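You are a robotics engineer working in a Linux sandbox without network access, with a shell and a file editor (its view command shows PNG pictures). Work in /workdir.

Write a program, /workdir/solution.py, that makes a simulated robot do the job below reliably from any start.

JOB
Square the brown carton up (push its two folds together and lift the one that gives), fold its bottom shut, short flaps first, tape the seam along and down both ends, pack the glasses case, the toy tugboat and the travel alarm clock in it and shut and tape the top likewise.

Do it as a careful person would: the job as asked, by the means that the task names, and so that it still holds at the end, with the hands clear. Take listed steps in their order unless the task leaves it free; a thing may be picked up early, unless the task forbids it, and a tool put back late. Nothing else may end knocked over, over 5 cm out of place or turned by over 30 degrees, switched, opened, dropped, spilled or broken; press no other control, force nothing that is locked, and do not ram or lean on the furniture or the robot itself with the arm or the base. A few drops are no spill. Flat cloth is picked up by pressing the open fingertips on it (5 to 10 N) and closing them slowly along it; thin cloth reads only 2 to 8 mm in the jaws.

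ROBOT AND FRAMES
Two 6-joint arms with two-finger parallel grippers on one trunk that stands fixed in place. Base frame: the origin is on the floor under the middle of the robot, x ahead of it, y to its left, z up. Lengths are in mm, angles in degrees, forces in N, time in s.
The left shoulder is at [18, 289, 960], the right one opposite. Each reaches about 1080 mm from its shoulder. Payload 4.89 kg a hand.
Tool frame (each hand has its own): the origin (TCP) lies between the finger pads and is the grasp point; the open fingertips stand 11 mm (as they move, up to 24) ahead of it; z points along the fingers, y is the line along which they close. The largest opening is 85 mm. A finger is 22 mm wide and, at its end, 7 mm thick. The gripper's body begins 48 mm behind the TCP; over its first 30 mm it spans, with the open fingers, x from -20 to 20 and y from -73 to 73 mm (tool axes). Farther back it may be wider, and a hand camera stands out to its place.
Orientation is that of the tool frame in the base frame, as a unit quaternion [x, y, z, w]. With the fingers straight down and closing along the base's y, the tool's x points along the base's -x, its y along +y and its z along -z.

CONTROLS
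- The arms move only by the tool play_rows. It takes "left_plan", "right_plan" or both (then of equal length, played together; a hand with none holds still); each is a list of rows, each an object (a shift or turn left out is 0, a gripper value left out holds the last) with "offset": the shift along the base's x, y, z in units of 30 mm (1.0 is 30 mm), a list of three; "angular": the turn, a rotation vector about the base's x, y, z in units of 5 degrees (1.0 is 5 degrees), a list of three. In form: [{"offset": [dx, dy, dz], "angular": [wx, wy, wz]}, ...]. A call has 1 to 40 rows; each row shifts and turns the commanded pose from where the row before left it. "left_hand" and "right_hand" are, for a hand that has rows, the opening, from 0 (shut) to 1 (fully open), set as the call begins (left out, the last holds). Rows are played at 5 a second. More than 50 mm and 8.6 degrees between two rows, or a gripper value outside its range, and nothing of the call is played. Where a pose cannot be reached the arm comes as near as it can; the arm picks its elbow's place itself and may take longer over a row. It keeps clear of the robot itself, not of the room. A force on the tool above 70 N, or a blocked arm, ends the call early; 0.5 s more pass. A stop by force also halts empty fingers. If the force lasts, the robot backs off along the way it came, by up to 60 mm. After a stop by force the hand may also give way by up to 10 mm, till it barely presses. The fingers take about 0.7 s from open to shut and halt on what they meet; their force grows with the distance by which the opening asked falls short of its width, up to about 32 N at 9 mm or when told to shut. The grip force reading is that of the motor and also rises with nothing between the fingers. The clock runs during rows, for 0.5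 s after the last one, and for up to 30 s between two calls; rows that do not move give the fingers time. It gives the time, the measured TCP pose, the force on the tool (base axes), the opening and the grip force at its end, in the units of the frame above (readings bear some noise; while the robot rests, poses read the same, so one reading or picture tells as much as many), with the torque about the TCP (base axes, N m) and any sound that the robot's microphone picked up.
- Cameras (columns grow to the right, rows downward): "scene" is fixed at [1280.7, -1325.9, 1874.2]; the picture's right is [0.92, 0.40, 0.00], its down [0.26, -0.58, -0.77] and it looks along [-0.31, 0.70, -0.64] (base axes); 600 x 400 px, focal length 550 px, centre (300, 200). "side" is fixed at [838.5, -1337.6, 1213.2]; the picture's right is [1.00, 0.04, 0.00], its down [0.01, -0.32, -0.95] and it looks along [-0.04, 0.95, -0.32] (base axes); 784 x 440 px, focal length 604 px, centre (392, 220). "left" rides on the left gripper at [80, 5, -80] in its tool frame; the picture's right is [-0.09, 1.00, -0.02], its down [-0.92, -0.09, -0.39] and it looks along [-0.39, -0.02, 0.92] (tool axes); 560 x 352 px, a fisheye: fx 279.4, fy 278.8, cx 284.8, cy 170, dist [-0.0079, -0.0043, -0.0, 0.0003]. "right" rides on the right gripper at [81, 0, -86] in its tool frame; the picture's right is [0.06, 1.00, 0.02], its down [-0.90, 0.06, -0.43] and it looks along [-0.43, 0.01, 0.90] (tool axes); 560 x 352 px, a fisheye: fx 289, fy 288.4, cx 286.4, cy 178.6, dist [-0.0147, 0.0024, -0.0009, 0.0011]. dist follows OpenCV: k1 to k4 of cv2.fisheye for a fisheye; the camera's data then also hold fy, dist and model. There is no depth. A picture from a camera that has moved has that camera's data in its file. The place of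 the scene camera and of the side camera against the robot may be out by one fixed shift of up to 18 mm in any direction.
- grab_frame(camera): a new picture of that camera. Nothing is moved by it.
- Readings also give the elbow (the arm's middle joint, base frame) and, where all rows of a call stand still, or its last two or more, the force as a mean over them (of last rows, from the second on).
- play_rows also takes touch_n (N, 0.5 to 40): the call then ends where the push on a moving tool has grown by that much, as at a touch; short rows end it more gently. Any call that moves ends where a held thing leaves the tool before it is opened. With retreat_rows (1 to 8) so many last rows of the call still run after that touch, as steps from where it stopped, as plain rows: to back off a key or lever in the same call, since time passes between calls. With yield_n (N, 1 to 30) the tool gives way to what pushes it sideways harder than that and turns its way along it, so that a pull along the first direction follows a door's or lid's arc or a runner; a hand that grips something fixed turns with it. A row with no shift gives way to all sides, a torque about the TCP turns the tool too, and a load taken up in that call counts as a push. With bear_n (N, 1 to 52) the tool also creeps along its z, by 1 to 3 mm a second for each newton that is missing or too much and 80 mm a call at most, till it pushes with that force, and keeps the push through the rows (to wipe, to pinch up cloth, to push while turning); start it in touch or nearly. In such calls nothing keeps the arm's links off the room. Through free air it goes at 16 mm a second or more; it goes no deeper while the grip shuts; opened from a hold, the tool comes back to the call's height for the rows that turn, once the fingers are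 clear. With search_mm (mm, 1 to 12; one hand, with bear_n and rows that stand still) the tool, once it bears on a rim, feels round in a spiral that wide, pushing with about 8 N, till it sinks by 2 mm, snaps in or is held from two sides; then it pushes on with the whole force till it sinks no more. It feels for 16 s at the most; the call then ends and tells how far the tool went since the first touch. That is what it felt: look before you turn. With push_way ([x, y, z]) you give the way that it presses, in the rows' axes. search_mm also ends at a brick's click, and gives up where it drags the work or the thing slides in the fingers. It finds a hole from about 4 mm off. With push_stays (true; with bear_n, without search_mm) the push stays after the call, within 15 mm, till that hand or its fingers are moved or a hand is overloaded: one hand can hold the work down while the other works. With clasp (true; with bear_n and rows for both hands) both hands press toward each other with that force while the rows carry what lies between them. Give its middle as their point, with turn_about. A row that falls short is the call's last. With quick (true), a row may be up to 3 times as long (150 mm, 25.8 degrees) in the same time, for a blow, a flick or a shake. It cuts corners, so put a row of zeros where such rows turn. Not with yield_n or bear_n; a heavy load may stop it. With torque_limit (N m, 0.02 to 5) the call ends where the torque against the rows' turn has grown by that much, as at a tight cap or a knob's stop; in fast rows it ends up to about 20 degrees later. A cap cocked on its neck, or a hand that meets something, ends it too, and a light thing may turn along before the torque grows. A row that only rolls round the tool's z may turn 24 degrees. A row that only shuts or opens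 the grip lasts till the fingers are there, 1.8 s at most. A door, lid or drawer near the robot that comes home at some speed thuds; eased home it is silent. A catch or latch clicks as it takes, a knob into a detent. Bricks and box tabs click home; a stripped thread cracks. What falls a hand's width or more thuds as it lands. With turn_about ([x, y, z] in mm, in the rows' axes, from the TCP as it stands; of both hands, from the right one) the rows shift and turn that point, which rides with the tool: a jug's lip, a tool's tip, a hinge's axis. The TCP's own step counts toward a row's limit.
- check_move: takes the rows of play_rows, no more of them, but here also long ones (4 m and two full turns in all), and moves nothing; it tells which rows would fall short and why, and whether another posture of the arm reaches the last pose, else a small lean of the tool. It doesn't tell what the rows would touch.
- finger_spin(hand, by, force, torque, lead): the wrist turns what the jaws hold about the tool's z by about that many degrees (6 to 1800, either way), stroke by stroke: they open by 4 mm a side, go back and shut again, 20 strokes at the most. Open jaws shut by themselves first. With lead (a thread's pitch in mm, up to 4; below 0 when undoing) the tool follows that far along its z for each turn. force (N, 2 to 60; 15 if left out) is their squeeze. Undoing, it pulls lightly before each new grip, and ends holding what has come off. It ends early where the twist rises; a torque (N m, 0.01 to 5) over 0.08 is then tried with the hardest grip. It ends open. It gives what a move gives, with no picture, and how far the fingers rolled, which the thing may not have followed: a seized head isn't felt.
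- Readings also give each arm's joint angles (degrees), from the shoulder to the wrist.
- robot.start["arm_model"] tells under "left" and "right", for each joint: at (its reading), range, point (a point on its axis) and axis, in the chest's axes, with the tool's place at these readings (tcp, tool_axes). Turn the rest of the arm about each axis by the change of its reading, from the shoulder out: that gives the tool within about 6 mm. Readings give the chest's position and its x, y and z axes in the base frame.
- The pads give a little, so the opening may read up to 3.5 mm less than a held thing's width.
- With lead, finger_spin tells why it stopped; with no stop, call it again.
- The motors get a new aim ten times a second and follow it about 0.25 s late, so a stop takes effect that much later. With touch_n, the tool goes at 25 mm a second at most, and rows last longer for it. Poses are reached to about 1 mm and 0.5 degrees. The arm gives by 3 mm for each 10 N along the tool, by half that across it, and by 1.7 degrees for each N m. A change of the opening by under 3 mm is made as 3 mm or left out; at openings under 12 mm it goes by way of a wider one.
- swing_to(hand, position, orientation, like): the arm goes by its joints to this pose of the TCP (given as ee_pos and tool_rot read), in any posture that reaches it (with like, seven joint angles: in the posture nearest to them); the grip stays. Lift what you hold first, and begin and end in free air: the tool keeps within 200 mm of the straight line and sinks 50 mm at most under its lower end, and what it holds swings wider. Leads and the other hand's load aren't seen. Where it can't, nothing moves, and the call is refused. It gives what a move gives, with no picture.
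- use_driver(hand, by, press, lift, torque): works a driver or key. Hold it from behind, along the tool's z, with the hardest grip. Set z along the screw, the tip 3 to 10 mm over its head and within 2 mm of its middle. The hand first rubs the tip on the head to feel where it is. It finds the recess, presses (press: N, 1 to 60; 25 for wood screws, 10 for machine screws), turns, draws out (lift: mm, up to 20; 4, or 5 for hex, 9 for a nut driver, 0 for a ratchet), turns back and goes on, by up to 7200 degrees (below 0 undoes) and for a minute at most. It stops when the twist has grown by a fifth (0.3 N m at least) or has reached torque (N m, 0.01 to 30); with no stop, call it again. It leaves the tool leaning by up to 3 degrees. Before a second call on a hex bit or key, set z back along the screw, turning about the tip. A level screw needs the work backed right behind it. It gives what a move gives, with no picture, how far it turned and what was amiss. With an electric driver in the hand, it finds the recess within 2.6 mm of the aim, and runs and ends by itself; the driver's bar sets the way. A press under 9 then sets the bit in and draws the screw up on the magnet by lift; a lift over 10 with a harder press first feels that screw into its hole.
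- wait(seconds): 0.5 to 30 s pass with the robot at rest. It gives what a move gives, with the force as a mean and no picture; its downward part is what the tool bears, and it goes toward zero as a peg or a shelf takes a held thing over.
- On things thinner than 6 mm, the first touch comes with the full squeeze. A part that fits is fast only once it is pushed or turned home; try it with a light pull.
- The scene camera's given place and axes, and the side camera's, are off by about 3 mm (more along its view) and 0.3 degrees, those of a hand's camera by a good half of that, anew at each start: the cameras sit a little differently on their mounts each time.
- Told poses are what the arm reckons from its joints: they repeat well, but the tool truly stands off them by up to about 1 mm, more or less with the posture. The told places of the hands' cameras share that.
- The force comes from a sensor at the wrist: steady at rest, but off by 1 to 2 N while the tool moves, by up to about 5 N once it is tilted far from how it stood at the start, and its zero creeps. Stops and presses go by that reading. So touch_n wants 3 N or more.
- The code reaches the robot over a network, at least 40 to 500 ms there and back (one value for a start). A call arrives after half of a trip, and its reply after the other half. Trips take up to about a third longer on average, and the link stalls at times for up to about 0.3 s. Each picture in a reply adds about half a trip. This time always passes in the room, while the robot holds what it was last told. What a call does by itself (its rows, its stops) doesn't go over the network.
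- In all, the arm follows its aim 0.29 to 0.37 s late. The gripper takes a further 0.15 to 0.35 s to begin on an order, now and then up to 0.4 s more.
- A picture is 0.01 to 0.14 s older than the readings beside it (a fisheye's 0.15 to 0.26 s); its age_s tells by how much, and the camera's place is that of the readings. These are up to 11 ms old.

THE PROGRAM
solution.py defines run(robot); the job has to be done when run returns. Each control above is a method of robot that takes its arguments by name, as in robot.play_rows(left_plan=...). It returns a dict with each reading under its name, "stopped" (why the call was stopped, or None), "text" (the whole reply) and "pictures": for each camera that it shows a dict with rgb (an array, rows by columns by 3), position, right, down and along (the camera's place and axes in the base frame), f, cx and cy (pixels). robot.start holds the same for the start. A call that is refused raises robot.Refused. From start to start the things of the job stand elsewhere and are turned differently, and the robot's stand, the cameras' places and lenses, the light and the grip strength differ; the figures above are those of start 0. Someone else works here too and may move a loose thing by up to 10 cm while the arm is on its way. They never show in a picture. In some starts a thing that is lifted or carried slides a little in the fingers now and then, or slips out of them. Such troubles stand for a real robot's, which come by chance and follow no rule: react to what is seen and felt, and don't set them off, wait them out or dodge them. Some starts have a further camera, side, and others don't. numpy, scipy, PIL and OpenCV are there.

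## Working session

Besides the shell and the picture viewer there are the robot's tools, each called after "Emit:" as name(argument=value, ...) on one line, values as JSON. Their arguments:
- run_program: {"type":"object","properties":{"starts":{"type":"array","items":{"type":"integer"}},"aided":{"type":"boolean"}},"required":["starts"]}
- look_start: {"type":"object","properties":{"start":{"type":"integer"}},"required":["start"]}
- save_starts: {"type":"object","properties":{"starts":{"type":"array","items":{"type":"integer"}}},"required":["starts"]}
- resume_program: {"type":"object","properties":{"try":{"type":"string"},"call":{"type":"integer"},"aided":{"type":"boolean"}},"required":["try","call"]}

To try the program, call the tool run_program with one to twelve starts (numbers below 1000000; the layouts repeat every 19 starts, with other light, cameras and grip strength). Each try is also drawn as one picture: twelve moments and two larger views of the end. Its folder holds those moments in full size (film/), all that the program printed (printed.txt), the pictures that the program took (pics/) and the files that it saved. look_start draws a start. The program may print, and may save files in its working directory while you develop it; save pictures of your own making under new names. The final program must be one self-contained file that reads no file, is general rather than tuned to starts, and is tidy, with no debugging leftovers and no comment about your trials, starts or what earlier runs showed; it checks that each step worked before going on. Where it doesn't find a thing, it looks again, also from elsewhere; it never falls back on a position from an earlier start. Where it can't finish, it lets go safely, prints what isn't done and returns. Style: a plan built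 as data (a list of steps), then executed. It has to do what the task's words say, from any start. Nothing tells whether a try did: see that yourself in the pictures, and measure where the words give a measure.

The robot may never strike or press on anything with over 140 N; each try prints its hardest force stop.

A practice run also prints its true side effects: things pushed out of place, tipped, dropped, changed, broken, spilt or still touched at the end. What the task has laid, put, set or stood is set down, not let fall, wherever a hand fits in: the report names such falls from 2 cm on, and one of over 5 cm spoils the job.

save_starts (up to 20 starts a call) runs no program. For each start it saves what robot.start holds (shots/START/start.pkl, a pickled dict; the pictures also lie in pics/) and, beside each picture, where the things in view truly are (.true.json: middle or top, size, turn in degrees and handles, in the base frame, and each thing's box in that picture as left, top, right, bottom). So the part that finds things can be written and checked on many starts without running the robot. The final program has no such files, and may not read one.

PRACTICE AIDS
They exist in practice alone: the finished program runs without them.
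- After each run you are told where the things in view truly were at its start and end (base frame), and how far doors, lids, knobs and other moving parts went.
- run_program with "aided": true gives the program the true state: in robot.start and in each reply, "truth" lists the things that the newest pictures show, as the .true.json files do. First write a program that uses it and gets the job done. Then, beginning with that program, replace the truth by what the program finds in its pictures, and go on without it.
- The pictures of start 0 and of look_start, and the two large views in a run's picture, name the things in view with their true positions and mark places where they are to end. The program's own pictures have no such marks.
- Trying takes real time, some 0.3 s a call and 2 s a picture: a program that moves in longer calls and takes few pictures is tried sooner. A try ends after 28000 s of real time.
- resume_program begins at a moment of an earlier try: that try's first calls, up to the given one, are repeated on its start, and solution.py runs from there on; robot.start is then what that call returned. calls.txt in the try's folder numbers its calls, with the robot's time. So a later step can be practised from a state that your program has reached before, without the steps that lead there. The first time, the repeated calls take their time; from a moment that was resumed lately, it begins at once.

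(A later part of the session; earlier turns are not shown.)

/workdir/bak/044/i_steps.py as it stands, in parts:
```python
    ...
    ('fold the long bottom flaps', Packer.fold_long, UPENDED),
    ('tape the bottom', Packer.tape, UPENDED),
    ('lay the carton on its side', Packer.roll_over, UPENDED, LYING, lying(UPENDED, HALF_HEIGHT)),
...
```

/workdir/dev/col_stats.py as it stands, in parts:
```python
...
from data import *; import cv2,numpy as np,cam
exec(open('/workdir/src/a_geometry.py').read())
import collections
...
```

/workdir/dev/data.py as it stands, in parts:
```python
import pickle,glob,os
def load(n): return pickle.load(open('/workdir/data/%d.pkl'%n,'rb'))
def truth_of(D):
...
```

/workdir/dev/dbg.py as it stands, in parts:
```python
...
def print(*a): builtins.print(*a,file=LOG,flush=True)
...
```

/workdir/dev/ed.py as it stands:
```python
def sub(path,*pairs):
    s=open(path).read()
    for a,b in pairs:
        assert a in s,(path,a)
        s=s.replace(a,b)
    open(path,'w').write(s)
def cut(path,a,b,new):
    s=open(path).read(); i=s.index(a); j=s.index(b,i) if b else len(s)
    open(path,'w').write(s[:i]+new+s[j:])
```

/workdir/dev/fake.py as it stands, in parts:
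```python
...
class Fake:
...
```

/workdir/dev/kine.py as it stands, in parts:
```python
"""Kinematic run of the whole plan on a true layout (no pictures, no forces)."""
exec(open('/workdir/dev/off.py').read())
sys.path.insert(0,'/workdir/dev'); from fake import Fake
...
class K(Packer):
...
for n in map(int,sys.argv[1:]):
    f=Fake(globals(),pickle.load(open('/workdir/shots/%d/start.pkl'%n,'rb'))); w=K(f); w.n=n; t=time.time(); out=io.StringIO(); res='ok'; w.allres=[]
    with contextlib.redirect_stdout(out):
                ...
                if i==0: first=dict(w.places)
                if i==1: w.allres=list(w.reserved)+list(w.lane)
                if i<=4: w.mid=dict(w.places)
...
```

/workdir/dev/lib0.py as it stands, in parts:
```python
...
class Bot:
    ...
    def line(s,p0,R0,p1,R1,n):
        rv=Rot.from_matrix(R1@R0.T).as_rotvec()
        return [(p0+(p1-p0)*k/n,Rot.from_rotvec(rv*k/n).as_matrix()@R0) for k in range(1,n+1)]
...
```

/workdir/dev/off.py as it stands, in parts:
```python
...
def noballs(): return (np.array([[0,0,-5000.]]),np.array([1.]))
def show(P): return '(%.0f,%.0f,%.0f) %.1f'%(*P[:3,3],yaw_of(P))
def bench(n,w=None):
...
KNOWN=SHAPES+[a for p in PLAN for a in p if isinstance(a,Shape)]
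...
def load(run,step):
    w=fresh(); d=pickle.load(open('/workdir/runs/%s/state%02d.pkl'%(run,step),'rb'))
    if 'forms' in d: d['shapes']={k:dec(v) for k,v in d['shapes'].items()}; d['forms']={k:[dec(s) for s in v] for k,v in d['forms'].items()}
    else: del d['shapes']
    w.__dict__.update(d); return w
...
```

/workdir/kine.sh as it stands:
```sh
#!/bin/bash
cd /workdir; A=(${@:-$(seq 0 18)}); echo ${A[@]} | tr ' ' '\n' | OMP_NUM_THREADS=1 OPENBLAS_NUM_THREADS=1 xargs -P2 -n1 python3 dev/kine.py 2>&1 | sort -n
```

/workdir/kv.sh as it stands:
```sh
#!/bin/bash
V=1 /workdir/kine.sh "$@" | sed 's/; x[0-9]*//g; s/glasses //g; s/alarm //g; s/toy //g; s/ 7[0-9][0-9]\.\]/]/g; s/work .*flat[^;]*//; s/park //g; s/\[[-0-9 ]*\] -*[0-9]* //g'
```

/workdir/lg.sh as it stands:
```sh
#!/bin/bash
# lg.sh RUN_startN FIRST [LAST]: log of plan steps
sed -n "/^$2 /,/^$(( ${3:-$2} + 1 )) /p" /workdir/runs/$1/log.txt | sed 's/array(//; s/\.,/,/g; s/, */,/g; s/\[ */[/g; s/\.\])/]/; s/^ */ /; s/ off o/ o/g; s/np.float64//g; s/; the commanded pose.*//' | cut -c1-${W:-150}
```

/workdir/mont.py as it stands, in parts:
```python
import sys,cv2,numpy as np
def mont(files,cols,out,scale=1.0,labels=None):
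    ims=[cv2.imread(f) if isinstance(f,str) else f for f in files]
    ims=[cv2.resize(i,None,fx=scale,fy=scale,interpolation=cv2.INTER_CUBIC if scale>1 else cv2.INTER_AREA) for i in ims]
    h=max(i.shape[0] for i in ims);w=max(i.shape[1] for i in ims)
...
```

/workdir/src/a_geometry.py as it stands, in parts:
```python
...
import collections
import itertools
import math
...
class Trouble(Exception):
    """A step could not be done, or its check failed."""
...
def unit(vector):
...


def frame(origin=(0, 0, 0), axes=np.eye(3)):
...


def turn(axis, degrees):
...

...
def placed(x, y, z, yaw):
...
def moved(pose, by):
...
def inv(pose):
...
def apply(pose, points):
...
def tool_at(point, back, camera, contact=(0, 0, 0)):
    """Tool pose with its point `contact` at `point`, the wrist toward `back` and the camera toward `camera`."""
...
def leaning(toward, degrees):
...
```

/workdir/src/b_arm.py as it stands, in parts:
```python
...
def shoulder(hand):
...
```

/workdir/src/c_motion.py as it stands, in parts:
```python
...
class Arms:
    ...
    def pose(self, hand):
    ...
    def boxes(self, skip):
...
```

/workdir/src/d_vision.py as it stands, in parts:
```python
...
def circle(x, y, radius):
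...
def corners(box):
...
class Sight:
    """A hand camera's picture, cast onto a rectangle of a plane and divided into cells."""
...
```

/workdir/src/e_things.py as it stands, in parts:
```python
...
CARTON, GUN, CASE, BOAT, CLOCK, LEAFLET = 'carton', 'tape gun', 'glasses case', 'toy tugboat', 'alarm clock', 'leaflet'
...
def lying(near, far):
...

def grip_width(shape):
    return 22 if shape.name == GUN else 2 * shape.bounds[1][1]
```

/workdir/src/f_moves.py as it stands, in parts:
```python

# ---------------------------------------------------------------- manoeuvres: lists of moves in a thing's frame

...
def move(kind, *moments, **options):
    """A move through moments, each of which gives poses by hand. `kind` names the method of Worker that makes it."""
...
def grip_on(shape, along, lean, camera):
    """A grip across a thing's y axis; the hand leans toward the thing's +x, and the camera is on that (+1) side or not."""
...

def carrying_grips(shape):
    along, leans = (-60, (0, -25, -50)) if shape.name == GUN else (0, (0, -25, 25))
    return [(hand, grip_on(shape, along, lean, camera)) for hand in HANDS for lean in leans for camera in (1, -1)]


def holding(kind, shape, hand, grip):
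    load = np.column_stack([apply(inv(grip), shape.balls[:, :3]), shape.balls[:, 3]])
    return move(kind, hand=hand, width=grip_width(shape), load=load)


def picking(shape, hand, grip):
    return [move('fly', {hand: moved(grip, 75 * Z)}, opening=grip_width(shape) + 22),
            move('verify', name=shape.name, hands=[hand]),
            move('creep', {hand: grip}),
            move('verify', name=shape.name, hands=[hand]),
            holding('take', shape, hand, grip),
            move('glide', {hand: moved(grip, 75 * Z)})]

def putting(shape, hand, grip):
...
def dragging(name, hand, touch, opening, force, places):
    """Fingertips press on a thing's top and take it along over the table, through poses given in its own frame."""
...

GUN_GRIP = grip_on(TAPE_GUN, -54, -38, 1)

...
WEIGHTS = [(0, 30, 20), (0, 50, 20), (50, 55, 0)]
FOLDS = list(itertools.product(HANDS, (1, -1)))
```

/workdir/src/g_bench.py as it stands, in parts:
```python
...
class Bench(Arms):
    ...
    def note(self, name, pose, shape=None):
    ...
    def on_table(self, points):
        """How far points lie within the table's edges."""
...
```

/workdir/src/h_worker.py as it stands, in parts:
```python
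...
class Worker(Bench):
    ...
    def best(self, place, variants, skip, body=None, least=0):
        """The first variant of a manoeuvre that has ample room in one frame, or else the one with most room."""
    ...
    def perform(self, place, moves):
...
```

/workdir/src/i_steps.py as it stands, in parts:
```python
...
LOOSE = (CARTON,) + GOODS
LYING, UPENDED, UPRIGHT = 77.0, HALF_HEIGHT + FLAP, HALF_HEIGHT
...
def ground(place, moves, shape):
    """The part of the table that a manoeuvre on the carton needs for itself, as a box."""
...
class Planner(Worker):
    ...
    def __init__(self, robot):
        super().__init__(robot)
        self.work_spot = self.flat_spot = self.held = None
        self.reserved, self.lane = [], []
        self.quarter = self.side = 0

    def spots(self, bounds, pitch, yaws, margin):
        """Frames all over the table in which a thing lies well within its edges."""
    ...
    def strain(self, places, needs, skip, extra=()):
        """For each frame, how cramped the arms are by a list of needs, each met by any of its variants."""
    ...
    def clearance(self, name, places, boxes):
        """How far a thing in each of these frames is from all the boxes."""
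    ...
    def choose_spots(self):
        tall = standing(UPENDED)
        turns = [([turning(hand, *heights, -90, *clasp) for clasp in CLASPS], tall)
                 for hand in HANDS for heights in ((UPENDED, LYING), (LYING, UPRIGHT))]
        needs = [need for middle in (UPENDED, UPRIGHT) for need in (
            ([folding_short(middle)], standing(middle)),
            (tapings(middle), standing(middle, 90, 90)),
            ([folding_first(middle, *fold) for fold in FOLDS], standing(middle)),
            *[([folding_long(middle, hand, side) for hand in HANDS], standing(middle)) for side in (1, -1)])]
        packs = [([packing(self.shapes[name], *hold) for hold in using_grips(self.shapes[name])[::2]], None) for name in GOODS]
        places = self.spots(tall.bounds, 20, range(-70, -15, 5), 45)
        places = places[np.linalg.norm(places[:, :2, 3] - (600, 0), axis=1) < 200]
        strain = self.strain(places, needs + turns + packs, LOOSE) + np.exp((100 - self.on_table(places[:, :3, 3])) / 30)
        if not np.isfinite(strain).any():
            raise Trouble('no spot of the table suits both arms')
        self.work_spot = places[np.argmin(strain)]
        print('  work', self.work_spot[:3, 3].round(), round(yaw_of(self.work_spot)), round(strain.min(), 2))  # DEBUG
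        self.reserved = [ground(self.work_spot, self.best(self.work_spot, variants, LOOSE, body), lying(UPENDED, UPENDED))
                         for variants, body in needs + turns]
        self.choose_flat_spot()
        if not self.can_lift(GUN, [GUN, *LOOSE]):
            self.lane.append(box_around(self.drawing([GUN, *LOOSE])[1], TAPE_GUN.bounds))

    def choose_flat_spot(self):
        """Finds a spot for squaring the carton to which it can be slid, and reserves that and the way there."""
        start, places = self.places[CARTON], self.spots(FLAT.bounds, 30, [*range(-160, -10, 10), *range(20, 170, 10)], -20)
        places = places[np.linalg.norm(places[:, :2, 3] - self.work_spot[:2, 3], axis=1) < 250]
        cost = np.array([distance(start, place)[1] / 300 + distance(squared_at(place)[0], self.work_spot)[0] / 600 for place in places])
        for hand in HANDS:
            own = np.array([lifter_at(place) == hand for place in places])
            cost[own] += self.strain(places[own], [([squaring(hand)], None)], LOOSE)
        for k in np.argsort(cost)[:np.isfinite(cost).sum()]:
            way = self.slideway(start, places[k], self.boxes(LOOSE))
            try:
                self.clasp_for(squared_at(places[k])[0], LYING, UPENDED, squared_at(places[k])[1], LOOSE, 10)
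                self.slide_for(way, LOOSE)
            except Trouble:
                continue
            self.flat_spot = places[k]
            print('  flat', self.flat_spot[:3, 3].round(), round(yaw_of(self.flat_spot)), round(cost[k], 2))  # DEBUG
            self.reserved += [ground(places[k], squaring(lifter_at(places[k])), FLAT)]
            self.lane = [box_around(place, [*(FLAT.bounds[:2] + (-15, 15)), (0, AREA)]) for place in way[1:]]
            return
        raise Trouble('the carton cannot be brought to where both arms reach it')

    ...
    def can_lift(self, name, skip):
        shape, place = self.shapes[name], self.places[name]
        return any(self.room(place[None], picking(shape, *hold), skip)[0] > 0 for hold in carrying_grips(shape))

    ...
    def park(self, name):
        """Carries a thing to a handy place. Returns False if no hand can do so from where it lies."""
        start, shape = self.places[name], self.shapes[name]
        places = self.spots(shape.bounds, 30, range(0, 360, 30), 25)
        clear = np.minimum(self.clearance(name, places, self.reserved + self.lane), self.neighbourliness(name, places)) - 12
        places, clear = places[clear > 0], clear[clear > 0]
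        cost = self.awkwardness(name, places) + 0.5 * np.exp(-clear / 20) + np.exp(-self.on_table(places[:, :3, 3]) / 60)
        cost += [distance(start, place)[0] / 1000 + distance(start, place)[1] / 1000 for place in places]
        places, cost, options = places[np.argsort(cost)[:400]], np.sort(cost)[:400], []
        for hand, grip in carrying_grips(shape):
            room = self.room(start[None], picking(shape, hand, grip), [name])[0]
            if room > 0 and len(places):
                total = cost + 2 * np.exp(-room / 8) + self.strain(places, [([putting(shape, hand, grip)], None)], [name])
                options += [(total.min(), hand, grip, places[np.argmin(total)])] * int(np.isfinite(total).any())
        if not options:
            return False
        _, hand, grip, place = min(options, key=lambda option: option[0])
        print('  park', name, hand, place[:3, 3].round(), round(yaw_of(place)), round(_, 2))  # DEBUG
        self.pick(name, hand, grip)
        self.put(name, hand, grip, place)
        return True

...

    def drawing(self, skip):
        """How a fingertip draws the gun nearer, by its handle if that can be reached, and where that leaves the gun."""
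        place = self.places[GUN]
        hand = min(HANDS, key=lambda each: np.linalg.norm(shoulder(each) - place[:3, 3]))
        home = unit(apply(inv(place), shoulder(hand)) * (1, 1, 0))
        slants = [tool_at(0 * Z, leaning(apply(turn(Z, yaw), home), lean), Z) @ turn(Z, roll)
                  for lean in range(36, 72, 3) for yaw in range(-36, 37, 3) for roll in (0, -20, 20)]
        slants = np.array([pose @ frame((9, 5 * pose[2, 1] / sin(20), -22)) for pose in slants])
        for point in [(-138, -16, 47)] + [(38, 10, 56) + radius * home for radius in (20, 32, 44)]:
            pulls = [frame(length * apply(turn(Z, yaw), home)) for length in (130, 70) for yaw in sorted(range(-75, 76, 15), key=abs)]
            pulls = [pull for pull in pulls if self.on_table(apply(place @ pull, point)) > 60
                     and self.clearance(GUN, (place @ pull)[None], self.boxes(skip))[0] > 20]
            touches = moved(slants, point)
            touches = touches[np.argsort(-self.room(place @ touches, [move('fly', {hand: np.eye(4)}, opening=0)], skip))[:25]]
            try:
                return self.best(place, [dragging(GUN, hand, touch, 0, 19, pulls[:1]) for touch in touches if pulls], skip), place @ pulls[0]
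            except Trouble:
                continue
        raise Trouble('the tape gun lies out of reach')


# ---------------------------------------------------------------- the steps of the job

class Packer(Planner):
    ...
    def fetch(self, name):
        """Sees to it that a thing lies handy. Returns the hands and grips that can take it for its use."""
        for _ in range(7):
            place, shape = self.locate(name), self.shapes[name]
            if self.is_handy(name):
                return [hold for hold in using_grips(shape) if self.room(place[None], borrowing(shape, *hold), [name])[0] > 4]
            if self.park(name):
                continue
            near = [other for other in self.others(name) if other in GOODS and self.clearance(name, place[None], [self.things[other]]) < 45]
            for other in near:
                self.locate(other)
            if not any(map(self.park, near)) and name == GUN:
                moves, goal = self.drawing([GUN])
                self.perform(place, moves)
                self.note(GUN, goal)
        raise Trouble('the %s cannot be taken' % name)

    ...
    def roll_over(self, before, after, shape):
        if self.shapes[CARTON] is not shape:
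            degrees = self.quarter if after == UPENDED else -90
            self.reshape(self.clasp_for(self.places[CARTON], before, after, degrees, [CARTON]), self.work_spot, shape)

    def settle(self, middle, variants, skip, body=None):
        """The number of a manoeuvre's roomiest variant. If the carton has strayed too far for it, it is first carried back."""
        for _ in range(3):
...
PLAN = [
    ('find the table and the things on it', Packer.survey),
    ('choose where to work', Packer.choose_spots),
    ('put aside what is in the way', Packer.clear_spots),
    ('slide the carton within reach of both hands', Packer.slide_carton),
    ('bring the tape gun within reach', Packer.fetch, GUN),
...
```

```bash
cd /workdir && python3 - <<'E'
exec(open('dev/ed.py').read())
sub('src/f_moves.py',("-54, -38, 1)","-54, -37, 1)"))
cut('src/f_moves.py','def carrying_grips','def holding','''def carrying_grips(shape):
    """The hands and grips with which a thing can be carried: plain ones, then those for tight corners."""
    spare = shape.bounds[0][1] - 32
    plain, tight = [(0, 0, lean) for lean in (0, -25, 25)], [(90, 0, lean) for lean in (0, -30, 30)]
    if shape.name == GUN:
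        plain, tight = [(0, -60, lean) for lean in (0, -25, -50)], [(0, -60, 25)]
    elif spare > 0:
        tight = [(0, side * spare / 2, side * lean) for side in (-1, 1) for lean in (20, 42)]
    return [[(hand, turn(Z, yaw) @ grip_on(shape, along, lean, camera))
             for hand in HANDS for yaw, along, lean in kind for camera in (1, -1)] for kind in (plain, tight)]


def grip_width(shape, grip):
    return 22 if shape.name == GUN else np.ptp(shape.bounds, axis=1) @ np.abs(grip[:3, 1])


''')
cut('src/e_things.py','def grip_width',None,'')
sub('src/f_moves.py',("grip_width(shape)","grip_width(shape, grip)"))
cut('src/i_steps.py','    def drawing','# ------------------------------------------------------------'+'---- the steps','''    def pulls(self, name, hand, skip):
        """The shifts that best bring a thing nearer to a hand and into the open, in the thing's own frame."""
        place = self.places[name]
        shifts = np.array([(*point, 0) for length in (130, 70) for point in circle(0, 0, length)])
        ways = np.array([[place @ frame(share * shift) for shift in shifts] for share in (0, 0.15, 0.5, 1)])
        clear, ends = self.clearance(name, ways, self.boxes(skip)), ways[-1, :, :3, 3]
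        cost = np.linalg.norm(ends - shoulder(hand), axis=1).clip(min=850) - 0.3 * clear[-1].clip(max=100)
        free = (clear.min(0) > min(clear[0, 0] - 3, 20)) & (self.on_table(ends) > 55)
        return [frame(shifts[k]) for k in np.argsort(cost) if free[k]][:4]

    def drawing(self, name, skip):
        """How a fingertip on a thing's top draws it to where it is easier to take, and where that is."""
        place, shape = self.places[name], self.shapes[name]
        for hand in sorted(HANDS, key=lambda each: np.linalg.norm(shoulder(each) - place[:3, 3])):
            home, pulls = unit(apply(inv(place), shoulder(hand)) * (1, 1, 0)), self.pulls(name, hand, skip)
            points, force = [shape.bounds[2][1] * Z], 5
            if name == GUN:
                points, force = [(-138, -16, 47)] + [(38, 10, 56) + radius * home for radius in (20, 32, 42, 47)], 19
            for point in points:
                touches = moved(SLANTS, point)
                room = self.room(place @ touches, [move('fly', {hand: np.eye(4)}, opening=0)], skip)
                touches = touches[np.argsort(-room, kind='stable')[:min(25, np.sum(room > 0))]]
                for pull in pulls:
                    with contextlib.suppress(Trouble):
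                        return self.best(place, [dragging(name, hand, touch, 0, force, [pull]) for touch in touches], skip), place @ pull
        raise Trouble('the %s lies out of reach' % name)


''')
sub('src/f_moves.py',("FOLDS = list(","""SLANTS = np.array([pose @ frame((9, 15 * pose[2, 1], -22)) for pose in (
    turn(Z, yaw) @ tool_at(0 * Z, leaning(X, lean), Z) @ turn(Z, roll)
    for lean in range(21, 72, 3) for roll in (0, -20, 20) for yaw in range(0, 360, 3))])
FOLDS = list("""))
sub('src/a_geometry.py',("import itertools","import contextlib\nimport itertools"))
sub('src/i_steps.py',("self.drawing([GUN, *LOOSE])","self.drawing(GUN, [GUN, *LOOSE])"),
("""            if not any(map(self.park, near)) and name == GUN:
                moves, goal = self.drawing([GUN])
                self.perform(place, moves)
                self.note(GUN, goal)
""","""            if not any(map(self.park, near)):
                moves, goal = self.drawing(name, [name])
                self.perform(place, moves)
                self.note(name, goal)
"""),
("for hold in carrying_grips(shape))","for hold in carrying_grips(shape)[0])"),
("""        for hand, grip in carrying_grips(shape):
            room = self.room(start[None], picking(shape, hand, grip), [name])[0]
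            if room > 0 and len(places):
                total = cost + 2 * np.exp(-room / 8) + self.strain(places, [([putting(shape, hand, grip)], None)], [name])
                options += [(total.min(), hand, grip, places[np.argmin(total)])] * int(np.isfinite(total).any())
""","""        for holds in carrying_grips(shape):
            for hand, grip in [] if options else holds:
                room = self.room(start[None], picking(shape, hand, grip), [name])[0]
                if room > 0 and len(places):
                    total = cost + 2 * np.exp(-room / 8) + self.strain(places, [([putting(shape, hand, grip)], None)], [name])
                    options += [(total.min(), hand, grip, places[np.argmin(total)])] * int(np.isfinite(total).any())
"""))
E
cat > dev/mc.py <<'E'
"""Monte Carlo: things displaced just before they are fetched. mc.py layout"""
import sys,copy
N=int(sys.argv[1]); del sys.argv[1:]; exec(open('/workdir/dev/kine.py').read())
f=Fake(globals(),pickle.load(open('/workdir/shots/%d/start.pkl'%N,'rb'))); w=K(f); w.n=N; rng=np.random.default_rng(N); res=[]
def clone(w):
    f=w.robot; w.robot=None; memo={id(s):s for s in KNOWN}; v=copy.deepcopy(w,memo); w.robot=f; v.robot=copy.copy(f); v.robot.P=dict(f.P); v.robot.o=dict(f.o); return v
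D=K.drawing
def drawing(s,*a): print('DRAW'); return D(s,*a)
K.drawing=drawing
for i,(text,step,*a) in enumerate(PLAN[:16]):
    step=getattr(K,step.__name__); name=a[0] if 'pack' in text else GUN if text=='tape the bottom' else None
    if name:
        r=''
        for k in range(int(os.environ.get('K',5))):
            v=clone(w)
            while 1:
                P=moved(w.places[name],apply(turn(Z,rng.uniform(0,360)),rng.uniform(40,100)*X))@turn(Z,rng.normal(0,25))
                if v.clearance(name,P[None],v.boxes([name]))[0]>0 and v.on_table(P[:3,3])>40: break
            v.note(name,P); out=io.StringIO()
            with contextlib.redirect_stdout(out):
                try: step(v,*a); e=''
                except Trouble as x: e='[%s %s c%.0f]'%(str(x).replace('the ',''),show(P),w.clearance(name,P[None],w.boxes([name]))[0])
            o=out.getvalue(); r+=' '+('p'*o.count('park')+'d'*o.count('DRAW') or '.')+e
        res.append(name.split()[-1]+r)
    with contextlib.redirect_stdout(io.StringIO()): step(w,*a)
print(N,' | '.join(res))
E
./kv.sh
```

```text
                                                                                ~~~~~~~~~~~~~~~~~~~~^^^^^^^^^^^^^^
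                                                                                ~~~~~~~~~~~~~~~~~~~~^^^^^^^^^^^^^^
                                                                                ~~~~~~~~~~~~~~~~~~~~^^^^^^^^^^^^^^
                                                                                ~~~~~~~~~~~~~~~~~~~~^^^^^^^^^^^^^^
                                                                                ~~~~~~~~~~~~~~~~~~~~^^^^^^^^^^^^^^
                                                                                ~~~~~~~~~~~~~~~~~~~~^^^^^^^^^^^^^^
                                                                                ~~~~~~~~~~~~~~~~~~~~^^^^^^^^^^^^^^
                                                                                ~~~~~~~~~~~~~~~~~~~~^^^^^^^^^^^^^^
                                                                                ~~~~~~~~~~~~~~~~~~~~^^^^^^^^^^^^^^
                                                                                ~~~~~~~~~~~~~~~~~~~~^^^^^^^^^^^^^^
                                                                                ~~~~~~~~~~~~~~~~~~~~^^^^^^^^^^^^^^
                                                                                ~~~~~~~~~~~~~~~~~~~~^^^^^^^^^^^^^^
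                                                                                ~~~~~~~~~~~~~~~~~~~~^^^^^^^^^^^^^^
                                                                                ~~~~~~~~~~~~~~~~~~~~^^^^^^^^^^^^^^
                                                                                ~~~~~~~~~~~~~~~~~~~~^^^^^^^^^^^^^^
                                                                                ~~~~~~~~~~~~~~~~~~~~^^^^^^^^^^^^^^
                                                                                ~~~~~~~~~~~~~~~~~~~~^^^^^^^^^^^^^^
                                        ~~~~^^^^^^
                                        ~~~~^^^^^^
                                        ~~~~^^^^^^
                                        ~~~~^^^^^^
                                        ~~~~^^^^^^
                                        ~~~~^^^^^^
                                        ~~~~^^^^^^
                                        ~~~~^^^^^^
                                        ~~~~^^^^^^
                                        ~~~~^^^^^^
                                        ~~~~^^^^^^
                                        ~~~~^^^^^^
                                        ~~~~^^^^^^
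                                        ~~~~^^^^^^
                                        ~~~~^^^^^^
                                        ~~~~^^^^^^
                                        ~~~~^^^^^^
                       ~~~~~~~~~~^^^^^^^
                       ~~~~~~~~~~^^^^^^^
                       ~~~~~~~~~~^^^^^^^
                       ~~~~~~~~~~^^^^^^^
                       ~~~~~~~~~~^^^^^^^
                       ~~~~~~~~~~^^^^^^^
                       ~~~~~~~~~~^^^^^^^
                       ~~~~~~~~~~^^^^^^^
                       ~~~~~~~~~~^^^^^^^
                       ~~~~~~~~~~^^^^^^^
                       ~~~~~~~~~~^^^^^^^
                       ~~~~~~~~~~^^^^^^^
                       ~~~~~~~~~~^^^^^^^
                       ~~~~~~~~~~^^^^^^^
                       ~~~~~~~~~~^^^^^^^
                       ~~~~~~~~~~^^^^^^^
                       ~~~~~~~~~~^^^^^^^
       ~~~~~~~~~^^^^^^
       ~~~~~~~~~^^^^^^
       ~~~~~~~~~^^^^^^
       ~~~~~~~~~^^^^^^
       ~~~~~~~~~^^^^^^
       ~~~~~~~~~^^^^^^
       ~~~~~~~~~^^^^^^
       ~~~~~~~~~^^^^^^
       ~~~~~~~~~^^^^^^
       ~~~~~~~~~^^^^^^
       ~~~~~~~~~^^^^^^
       ~~~~~~~~~^^^^^^
       ~~~~~~~~~^^^^^^
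       ~~~~~~~~~^^^^^^
       ~~~~~~~~~^^^^^^
       ~~~~~~~~~^^^^^^
       ~~~~~~~~~^^^^^^
    balls = hand_balls(grip_width(shape) + 22)
    balls = hand_balls(grip_width(shape) + 22)
    balls = hand_balls(grip_width(shape) + 22)
    balls = hand_balls(grip_width(shape) + 22)
    balls = hand_balls(grip_width(shape) + 22)
    balls = hand_balls(grip_width(shape) + 22)
    balls = hand_balls(grip_width(shape) + 22)
    balls = hand_balls(grip_width(shape) + 22)
    balls = hand_balls(grip_width(shape) + 22)
    balls = hand_balls(grip_width(shape) + 22)
    balls = hand_balls(grip_width(shape) + 22)
    balls = hand_balls(grip_width(shape) + 22)
    balls = hand_balls(grip_width(shape) + 22)
    balls = hand_balls(grip_width(shape) + 22)
    balls = hand_balls(grip_width(shape) + 22)
    balls = hand_balls(grip_width(shape) + 22)
    balls = hand_balls(grip_width(shape) + 22)
    clear = np.minimum(self.clearance(name, places, self.reserved + self.lane), self.neighbourliness(name, places)) - 12
    clear = np.minimum(self.clearance(name, places, self.reserved + self.lane), self.neighbourliness(name, places)) - 12
    clear = np.minimum(self.clearance(name, places, self.reserved + self.lane), self.neighbourliness(name, places)) - 12
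    clear = np.minimum(self.clearance(name, places, self.reserved + self.lane), self.neighbourliness(name, places)) - 12
    clear = np.minimum(self.clearance(name, places, self.reserved + self.lane), self.neighbourliness(name, places)) - 12
    clear = np.minimum(self.clearance(name, places, self.reserved + self.lane), self.neighbourliness(name, places)) - 12
    clear = np.minimum(self.clearance(name, places, self.reserved + self.lane), self.neighbourliness(name, places)) - 12
    clear = np.minimum(self.clearance(name, places, self.reserved + self.lane), self.neighbourliness(name, places)) - 12
    clear = np.minimum(self.clearance(name, places, self.reserved + self.lane), self.neighbourliness(name, places)) - 12
    clear = np.minimum(self.clearance(name, places, self.reserved + self.lane), self.neighbourliness(name, places)) - 12
    clear = np.minimum(self.clearance(name, places, self.reserved + self.lane), self.neighbourliness(name, places)) - 12
    clear = np.minimum(self.clearance(name, places, self.reserved + self.lane), self.neighbourliness(name, places)) - 12
    clear = np.minimum(self.clearance(name, places, self.reserved + self.lane), self.neighbourliness(name, places)) - 12
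    clear = np.minimum(self.clearance(name, places, self.reserved + self.lane), self.neighbourliness(name, places)) - 12
    clear = np.minimum(self.clearance(name, places, self.reserved + self.lane), self.neighbourliness(name, places)) - 12
    clear = np.minimum(self.clearance(name, places, self.reserved + self.lane), self.neighbourliness(name, places)) - 12
    clear = np.minimum(self.clearance(name, places, self.reserved + self.lane), self.neighbourliness(name, places)) - 12
    if self.park(name):
    if self.park(name):
    if self.park(name):
    if self.park(name):
    if self.park(name):
    if self.park(name):
    if self.park(name):
    if self.park(name):
    if self.park(name):
    if self.park(name):
    if self.park(name):
    if self.park(name):
    if self.park(name):
    if self.park(name):
    if self.park(name):
    if self.park(name):
    if self.park(name):
    self.fetch(name)
    self.fetch(name)
    self.fetch(name)
    self.fetch(name)
    self.fetch(name)
    self.fetch(name)
    self.fetch(name)
    self.fetch(name)
    self.fetch(name)
    self.fetch(name)
    self.fetch(name)
    self.fetch(name)
    self.fetch(name)
    self.fetch(name)
    self.fetch(name)
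    self.fetch(name)
    self.fetch(name)
    try: step=getattr(K,step.__name__); step(w,*a)
    try: step=getattr(K,step.__name__); step(w,*a)
    try: step=getattr(K,step.__name__); step(w,*a)
    try: step=getattr(K,step.__name__); step(w,*a)
    try: step=getattr(K,step.__name__); step(w,*a)
    try: step=getattr(K,step.__name__); step(w,*a)
    try: step=getattr(K,step.__name__); step(w,*a)
    try: step=getattr(K,step.__name__); step(w,*a)
    try: step=getattr(K,step.__name__); step(w,*a)
    try: step=getattr(K,step.__name__); step(w,*a)
    try: step=getattr(K,step.__name__); step(w,*a)
    try: step=getattr(K,step.__name__); step(w,*a)
    try: step=getattr(K,step.__name__); step(w,*a)
    try: step=getattr(K,step.__name__); step(w,*a)
    try: step=getattr(K,step.__name__); step(w,*a)
    try: step=getattr(K,step.__name__); step(w,*a)
    try: step=getattr(K,step.__name__); step(w,*a)
    ~~~~~~~~~~^^^^^^
    ~~~~~~~~~~^^^^^^
    ~~~~~~~~~~^^^^^^
    ~~~~~~~~~~^^^^^^
    ~~~~~~~~~~^^^^^^
    ~~~~~~~~~~^^^^^^
    ~~~~~~~~~~^^^^^^
    ~~~~~~~~~~^^^^^^
    ~~~~~~~~~~^^^^^^
    ~~~~~~~~~~^^^^^^
    ~~~~~~~~~~^^^^^^
    ~~~~~~~~~~^^^^^^
    ~~~~~~~~~~^^^^^^
    ~~~~~~~~~~^^^^^^
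    ~~~~~~~~~~^^^^^^
    ~~~~~~~~~~^^^^^^
    ~~~~~~~~~~^^^^^^
  File "/workdir/dev/kine.py", line 49, in <module>
  File "/workdir/dev/kine.py", line 49, in <module>
  File "/workdir/dev/kine.py", line 49, in <module>
  File "/workdir/dev/kine.py", line 49, in <module>
  File "/workdir/dev/kine.py", line 49, in <module>
  File "/workdir/dev/kine.py", line 49, in <module>
  File "/workdir/dev/kine.py", line 49, in <module>
  File "/workdir/dev/kine.py", line 49, in <module>
  File "/workdir/dev/kine.py", line 49, in <module>
  File "/workdir/dev/kine.py", line 49, in <module>
  File "/workdir/dev/kine.py", line 49, in <module>
  File "/workdir/dev/kine.py", line 49, in <module>
  File "/workdir/dev/kine.py", line 49, in <module>
  File "/workdir/dev/kine.py", line 49, in <module>
  File "/workdir/dev/kine.py", line 49, in <module>
  File "/workdir/dev/kine.py", line 49, in <module>
  File "/workdir/dev/kine.py", line 49, in <module>
  File "/workdir/src/i_steps.py", line 152, in neighbourliness
  File "/workdir/src/i_steps.py", line 152, in neighbourliness
  File "/workdir/src/i_steps.py", line 152, in neighbourliness
  File "/workdir/src/i_steps.py", line 152, in neighbourliness
  File "/workdir/src/i_steps.py", line 152, in neighbourliness
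  File "/workdir/src/i_steps.py", line 152, in neighbourliness
  File "/workdir/src/i_steps.py", line 152, in neighbourliness
  File "/workdir/src/i_steps.py", line 152, in neighbourliness
  File "/workdir/src/i_steps.py", line 152, in neighbourliness
  File "/workdir/src/i_steps.py", line 152, in neighbourliness
  File "/workdir/src/i_steps.py", line 152, in neighbourliness
  File "/workdir/src/i_steps.py", line 152, in neighbourliness
  File "/workdir/src/i_steps.py", line 152, in neighbourliness
  File "/workdir/src/i_steps.py", line 152, in neighbourliness
  File "/workdir/src/i_steps.py", line 152, in neighbourliness
  File "/workdir/src/i_steps.py", line 152, in neighbourliness
  File "/workdir/src/i_steps.py", line 152, in neighbourliness
  File "/workdir/src/i_steps.py", line 160, in park
  File "/workdir/src/i_steps.py", line 160, in park
  File "/workdir/src/i_steps.py", line 160, in park
  File "/workdir/src/i_steps.py", line 160, in park
  File "/workdir/src/i_steps.py", line 160, in park
  File "/workdir/src/i_steps.py", line 160, in park
  File "/workdir/src/i_steps.py", line 160, in park
  File "/workdir/src/i_steps.py", line 160, in park
  File "/workdir/src/i_steps.py", line 160, in park
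  File "/workdir/src/i_steps.py", line 160, in park
  File "/workdir/src/i_steps.py", line 160, in park
  File "/workdir/src/i_steps.py", line 160, in park
  File "/workdir/src/i_steps.py", line 160, in park
  File "/workdir/src/i_steps.py", line 160, in park
  File "/workdir/src/i_steps.py", line 160, in park
  File "/workdir/src/i_steps.py", line 160, in park
  File "/workdir/src/i_steps.py", line 160, in park
  File "/workdir/src/i_steps.py", line 236, in clear_spots
  File "/workdir/src/i_steps.py", line 236, in clear_spots
  File "/workdir/src/i_steps.py", line 236, in clear_spots
  File "/workdir/src/i_steps.py", line 236, in clear_spots
  File "/workdir/src/i_steps.py", line 236, in clear_spots
  File "/workdir/src/i_steps.py", line 236, in clear_spots
  File "/workdir/src/i_steps.py", line 236, in clear_spots
  File "/workdir/src/i_steps.py", line 236, in clear_spots
  File "/workdir/src/i_steps.py", line 236, in clear_spots
  File "/workdir/src/i_steps.py", line 236, in clear_spots
  File "/workdir/src/i_steps.py", line 236, in clear_spots
  File "/workdir/src/i_steps.py", line 236, in clear_spots
  File "/workdir/src/i_steps.py", line 236, in clear_spots
  File "/workdir/src/i_steps.py", line 236, in clear_spots
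  File "/workdir/src/i_steps.py", line 236, in clear_spots
  File "/workdir/src/i_steps.py", line 236, in clear_spots
  File "/workdir/src/i_steps.py", line 236, in clear_spots
  File "/workdir/src/i_steps.py", line 256, in fetch
  File "/workdir/src/i_steps.py", line 256, in fetch
  File "/workdir/src/i_steps.py", line 256, in fetch
  File "/workdir/src/i_steps.py", line 256, in fetch
  File "/workdir/src/i_steps.py", line 256, in fetch
  File "/workdir/src/i_steps.py", line 256, in fetch
  File "/workdir/src/i_steps.py", line 256, in fetch
  File "/workdir/src/i_steps.py", line 256, in fetch
  File "/workdir/src/i_steps.py", line 256, in fetch
  File "/workdir/src/i_steps.py", line 256, in fetch
  File "/workdir/src/i_steps.py", line 256, in fetch
  File "/workdir/src/i_steps.py", line 256, in fetch
  File "/workdir/src/i_steps.py", line 256, in fetch
  File "/workdir/src/i_steps.py", line 256, in fetch
  File "/workdir/src/i_steps.py", line 256, in fetch
  File "/workdir/src/i_steps.py", line 256, in fetch
  File "/workdir/src/i_steps.py", line 256, in fetch
Traceback (most recent call last):
Traceback (most recent call last):
Traceback (most recent call last):
Traceback (most recent call last):
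Traceback (most recent call last):
Traceback (most recent call last):
Traceback (most recent call last):
Traceback (most recent call last):
Traceback (most recent call last):
Traceback (most recent call last):
Traceback (most recent call last):
Traceback (most recent call last):
Traceback (most recent call last):
Traceback (most recent call last):
Traceback (most recent call last):
Traceback (most recent call last):
Traceback (most recent call last):
TypeError: grip_width() missing 1 required positional argument: 'grip'
TypeError: grip_width() missing 1 required positional argument: 'grip'
TypeError: grip_width() missing 1 required positional argument: 'grip'
TypeError: grip_width() missing 1 required positional argument: 'grip'
TypeError: grip_width() missing 1 required positional argument: 'grip'
TypeError: grip_width() missing 1 required positional argument: 'grip'
TypeError: grip_width() missing 1 required positional argument: 'grip'
TypeError: grip_width() missing 1 required positional argument: 'grip'
TypeError: grip_width() missing 1 required positional argument: 'grip'
TypeError: grip_width() missing 1 required positional argument: 'grip'
TypeError: grip_width() missing 1 required positional argument: 'grip'
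TypeError: grip_width() missing 1 required positional argument: 'grip'
TypeError: grip_width() missing 1 required positional argument: 'grip'
TypeError: grip_width() missing 1 required positional argument: 'grip'
TypeError: grip_width() missing 1 required positional argument: 'grip'
TypeError: grip_width() missing 1 required positional argument: 'grip'
TypeError: grip_width() missing 1 required positional argument: 'grip'
7 FAIL choose where to work: the tape gun lies out of reach sim 3 cpu 11 
15 FAIL choose where to work: the tape gun lies out of reach sim 4 cpu 6 
```

```bash
cd /workdir && sed -i 's/grip_width(shape) + 22/grip_width(shape, grip) + 22/' src/i_steps.py && sed -i 's/| sort -n$/| grep -v "^ \\|^Traceback" | sort -n | uniq/' kine.sh && ./kv.sh
```

```text
0 ok sim 964 cpu 28 ; case left 0.46; clock right 0.78
1 ok sim 1024 cpu 28 ; case left 0.4; tugboat left 0.85; clock right 0.86
2 ok sim 989 cpu 36 ; case left 0.43; tugboat left 0.77; clock left 0.44
3 ok sim 1131 cpu 24 ; case right 0.41; tugboat left 0.7; clock left 0.76; tape gun right 0.7
4 ok sim 941 cpu 27 ; case left 1.45; tape gun left 0.49
5 ok sim 1034 cpu 35 ; case left 0.31; tugboat left 0.76; clock left 0.87; tape gun right 0.32
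6 ok sim 1077 cpu 32 ; case left 0.41; tugboat right 0.61; clock left 0.75; tape gun right 0.38
7 FAIL choose where to work: the tape gun lies out of reach sim 3 cpu 11 
8 ok sim 1026 cpu 20 ; case right 1.36; tugboat left 0.71; clock right 0.49
9 ok sim 955 cpu 32 ; case left 0.32; tugboat left 1.0; clock left 0.66
10 ok sim 997 cpu 26 ; case left 0.33; tugboat left 0.75; clock left 0.86
11 ok sim 1189 cpu 25 ; case left 0.73; tugboat right 1.42; clock left 1.09; tape gun right 0.92
12 ok sim 968 cpu 28 ; case left 0.66; clock left 0.79
13 ok sim 963 cpu 35 ; case left 1.0; tugboat right 0.88; clock right 0.96
14 ok sim 977 cpu 24 ; case left 0.39; tugboat left 0.86; clock left 0.94
15 FAIL choose where to work: the tape gun lies out of reach sim 4 cpu 6 
16 ok sim 1041 cpu 23 ; case left 0.63; tugboat left 0.45; clock right 0.89
17 ok sim 958 cpu 24 ; tugboat left 0.65; clock left 0.82
18 ok sim 1099 cpu 25 ; case left 1.15; tugboat right 0.95; clock left 1.34
```

```bash
cd /workdir && export OMP_NUM_THREADS=1 OPENBLAS_NUM_THREADS=1; echo 14 0 4 13 2 18 8 3 | timeout 570 xargs -n1 -P2 python3 dev/mc.py 2>&1 | tail -12
```

```text
14 gun . pdd d . . | case . . . . . | tugboat d . . p d | clock p . . . .
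0 gun . d p d p | case . . . . . | tugboat p p p . p | clock . p . . .
4 gun p p p pd ddd | case . . p . d | tugboat . . . p . | clock . . . . p
13 gun p p . p dd | case p p pd p p | tugboat d d . . p[there is no room for right arm at [ 574. -495.  818.] (572,-488,712) 104.4 c8] | clock p p p . p
2 gun . d . . . | case p . . . . | tugboat p . . . p | clock p . p . p
18 gun ddddddd[tape gun cannot be taken (1090,-361,721) 86.1 c63] ddddddd[tape gun cannot be taken (1047,-369,721) 89.6 c28] ddddddd[tape gun cannot be taken (1083,-461,721) 90.3 c106] p p | case p . p . . | tugboat p . p d d | clock p . . . .
8 gun p . . . p | case p p . p d | tugboat p . p . . | clock p p p . p
3 gun . . p . p | case p . p p . | tugboat . . . . p | clock . . . . .
```

```bash
cd /workdir && python3 - <<'E'
exec(open('dev/ed.py').read())
sub('src/i_steps.py',("self.reserved, self.lane = [], []","self.reserved = {}"),
("""        self.reserved = [ground(self.work_spot, self.best(self.work_spot, variants, LOOSE, body), lying(UPENDED, UPENDED))
                         for variants, body in needs + turns]""","""        self.reserved['working'] = [ground(self.work_spot, self.best(self.work_spot, variants, LOOSE, body), lying(UPENDED, UPENDED))
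                                    for variants, body in needs + turns]"""),
("self.lane.append(","self.reserved['sliding'].append("),("self.reserved += [ground(","self.reserved['squaring'] = [ground("),
("self.lane = [box_around","self.reserved['sliding'] = [box_around"),("                self.lane = []\n","                del self.reserved['sliding']\n"),
("self.reserved + self.lane","sum(self.reserved.values(), [])"),
("""degrees, [CARTON]), self.work_spot, shape)

    def settle""","""degrees, [CARTON]), self.work_spot, shape)
        self.reserved.pop('squaring', None)

    def settle"""),
("places = self.spots(shape.bounds, 30, range(0, 360, 30), 25)","places = self.spots(np.maximum(shape.bounds, -70), 30, range(0, 360, 15), 25)"))
sub('dev/kine.py',("list(w.reserved)+list(w.lane)","sum(w.reserved.values(),[])"))
E
export OMP_NUM_THREADS=1 OPENBLAS_NUM_THREADS=1; echo 18 11 13 9 | timeout 570 xargs -n1 -P2 python3 dev/mc.py 2>&1 | tail -12; ./kv.sh 11 18; python3 mont.py /tmp/a.png 2 1.6 /tmp/k11.png /tmp/k18.png
```

```text
11 gun d . pd p . | case p p p . p | tugboat p p . . p | clock d p d d p
18 gun ddddddd[tape gun cannot be taken (1090,-361,721) 86.1 c63] ddddddd[tape gun cannot be taken (1047,-369,721) 89.6 c28] ddddddd[tape gun cannot be taken (1083,-461,721) 90.3 c106] p p | case . . p . . | tugboat p . p d d | clock p . . . .
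9 gun . p p pd p | case . . p . . | tugboat d . . . p | clock . . . . p
13 gun p p . . . | case . . . . . | tugboat p . d p . | clock p . . . .
11 ok sim 1144 cpu 26 ; case left 0.73; tugboat right 1.32; clock left 1.09; tape gun right 0.85
18 ok sim 1099 cpu 25 ; case left 1.15; tugboat right 0.95; clock left 1.34
```

View /tmp/a.png

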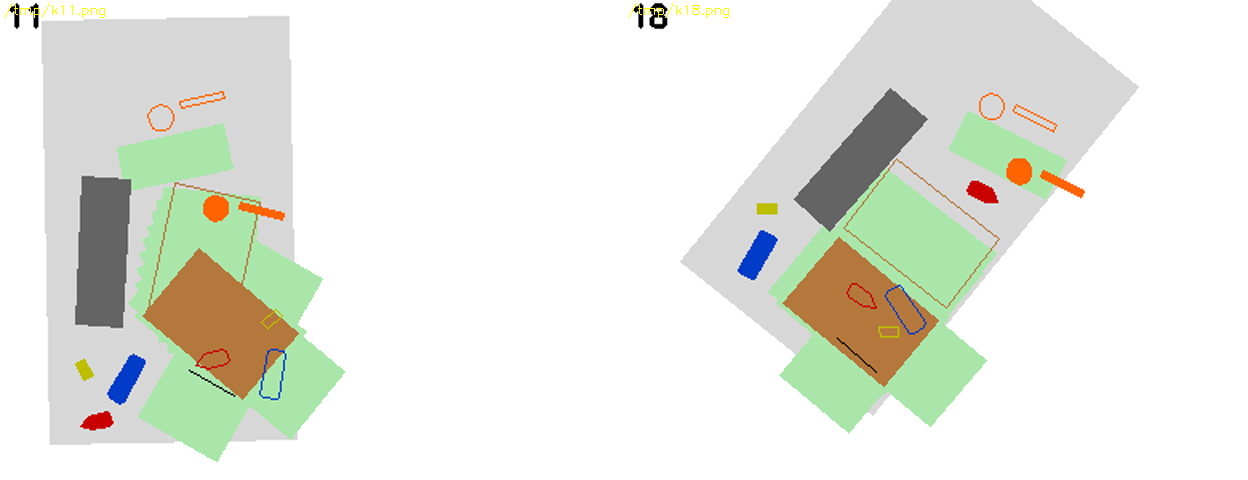

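```bash
cd /workdir && python3 - <<'E'
exec(open('dev/ed.py').read())
sub('src/i_steps.py',("np.maximum(shape.bounds, -70)","np.maximum(shape.bounds, -110)"),
("                for pull in pulls:\n","                for pull in [pull for pull in pulls if self.on_table(apply(place, [point, apply(pull, point)])).min() > 20]:\n"))
exec(open('/workdir/dev/off.py').read())
ims=[]
for n in (99,108,100):
    for tag,cam,p,t,aim,op in pickle.load(open('data/%d.pkl'%n,'rb')):
        if tag=='gun':
            T=[x for x in (t.get('things',t) if isinstance(t,dict) else t) if 'gun' in x['name']]
            if not T: continue
            G=placed(*T[0]['centre'],T[0]['yaw']); s=Sight((p,noballs()),G@frame((20,0,15)),(170,85),0.5); print(n,s.eye)
            im=np.ascontiguousarray(np.uint8(np.clip(np.exp(s.colour)*1.5,0,255))[::-1])
            for u in range(-100,200,50): cv2.line(im,(2*(u+150),0),(2*(u+150),8),(0,255,0)); cv2.putText(im,str(u),(2*(u+150)-10,22),0,0.4,(0,255,0))
            for v in (-50,0,50): cv2.putText(im,'-%d'%v,(640,170-2*v+4),0,0.4,(0,255,0))
            ims.append(im)
Image.fromarray(np.hstack(ims[:2])).save('/tmp/a.png')
for n in (7,15): w=bench(n); print({k:show(v) for k,v in w.places.items()},show(w.top))
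E
for r in 050_start3 050_start10 049_start18 049_start1 046_start9; do ./lg.sh $r 4 | grep 'locate\|feel\|park' | cut -c1-60| tr '\n' ';'; echo; done
```

```text
99 [ 28.4 -63.6 419.5]
108 [-15.9 -37.  419.5]
100 [-160.4   34.3  384.9]
{'leaflet': '(1134,-5,717) -40.2', 'tape gun': '(1224,-459,717) 98.7', 'carton': '(897,-313,717) -50.0', 'glasses case': '(608,9,717) -156.0', 'toy tugboat': '(803,-33,717) -137.0', 'alarm clock': '(674,-100,717) 146.0'} (1010,-159,717) -40.0
{'leaflet': '(878,473,729) 1.0', 'tape gun': '(1364,222,729) 26.0', 'carton': '(847,148,729) 119.0', 'glasses case': '(603,250,729) -145.0', 'toy tugboat': '(703,-50,729) 24.0', 'alarm clock': '(614,59,729) -70.0'} (986,263,729) 2.0
 locate gun (1138,-708) 111 err -1 1 -0 1.00/3303; feel r F[1.3,2.5,17.1] off[0.0,0.0,-3.1] o0  t365; locate gun (1024,-669) 111 err -1 1 -1 1.00/3211; feel r F[1.2,3.5,17.8] off[0.0,0.0,-4.0] o0  t409; locate gun (902,-637) 112 err 0 0 -1 1.00/3492; park tape gun right [958. -589.  712.] -60 1.85; locate gun (962,-591) -58 err -2 -2 -2 0.77/912;
 locate gun (1193,-457) 10 err -3 -1 -1 1.00/3404; feel r F[-2.3,-0.4,17.3] off[0.0,0.0,-12.0] o0  t294; locate gun (1074,-430) 5 err -1 -1 0 1.00/3038; park tape gun right [1060. -375.  717.] 30 0.31; locate carton (720,-85) 151  0.99/36065; locate gun (1075,-430) 5 err -2 -0 0 1.00/3277; park tape gun right [1060. -375.  717.] 30 0.31; locate gun (1061,-375) 30 err -3 -0 0 1.00/3552;
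 locate gun (1188,-329) 63 err -3 -2 0 1.00/4105; feel r F[-4.2,4.1,17.8] off[0.0,0.0,-14.6] o0  t307; locate gun (1147,-345) 50 err -1 -3 -0 1.00/3232; feel r F[-4.3,1.8,17.7] off[0.0,0.0,-14.9] o0  t351; locate gun (1136,-247) 35 err -2 -2 -0 1.00/3306; locate tugboat (952,-311) 59 err -16 -2 1 0.62/187 0.37/25; park toy tugboat right [893. -246.  720.] 60 1.64; locate gun (1134,-249) 36 err 0 -1 -1 1.00/2868; park tape gun right [1108. -266.  720.] 30 0.65; locate carton (631,44) -119  1.00/35395; locate gun (1136,-248) 35 err -2 -1 -0 1.00/3618; park tape gun right [1108. -266.  720.] 30 0.72; locate gun (1107,-263) 30 err -3 -2 0 0.89/2482;
 locate gun (1214,-462) 43 err -3 -1 -1 1.00/3966; feel r F[-4.1,2.5,17.3] off[0.0,0.0,-10.2] o0  t319; locate gun (1112,-486) 26 err 0 -2 -0 1.00/3078; locate gun (1112,-486) 26 err -0 -2 -0 1.00/3012;
 locate gun (1152,-384) 93 err -2 2 -0 1.00/3281; feel r F[0.2,2.8,17.9] off[0.0,0.0,-5.1] o0  t329; locate gun (1032,-389) 93 err -2 1 -0 1.00/2882; feel r F[-1.1,4.3,17.7] off[0.0,0.0,-15.1] o0  t376; locate gun (965,-326) 75 err -2 2 -0 1.00/2521; locate gun (965,-327) 75 err -1 1 0 0.86/2554;
```

View /tmp/a.png

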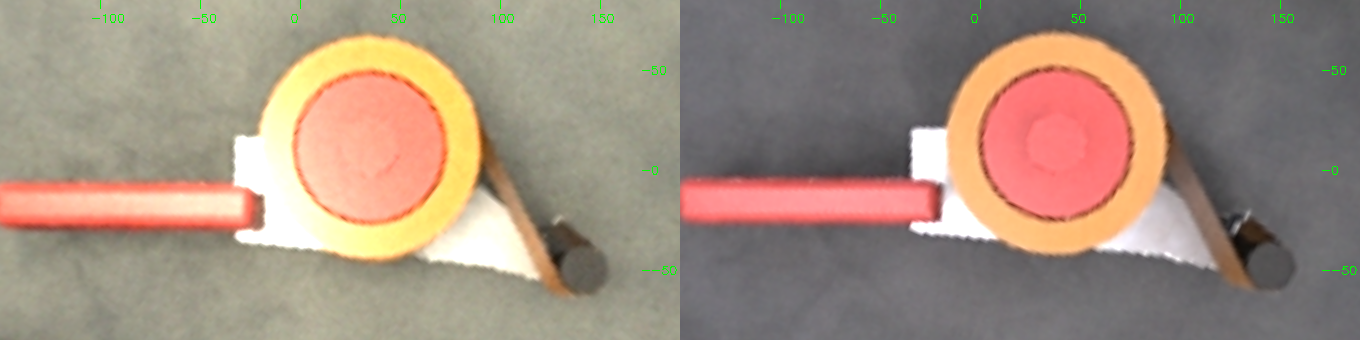

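```bash
cd /workdir
for r in 050_start3 050_start10 049_start18 046_start9; do ./lg.sh $r 4 | grep -A1 'feel' | grep glide | cut -c1-40| tr '\n' ';'; echo; done; for r in 050_start3 050_start10; do ./lg.sh $r 3 | grep -A1 'feel' | grep glide | cut -c1-40| tr '\n' ';'; echo; done
```

```text
 glide r F[-3.3,-4.3,16.7] o0  t370; glide r F[-3.3,-5.0,18.0] o0  t414;
 glide r F[4.5,-2.6,19.3] o0  t299;
 glide r F[3.0,-5.2,18.5] o0  t311; glide r F[-2.6,-4.5,18.5] o0  t356;
 glide r F[-0.4,-6.0,17.5] o0  t334; glide r F[-3.6,-2.9,21.4] o0  t381;
 glide r F[3.3,0.7,7.0] o86  t290; glide r F[2.2,1.2,4.9] o86  t330;
 glide r F[2.2,-1.7,5.5] o86  t218; glide r F[2.6,-1.1,5.7] o86  t249;
```

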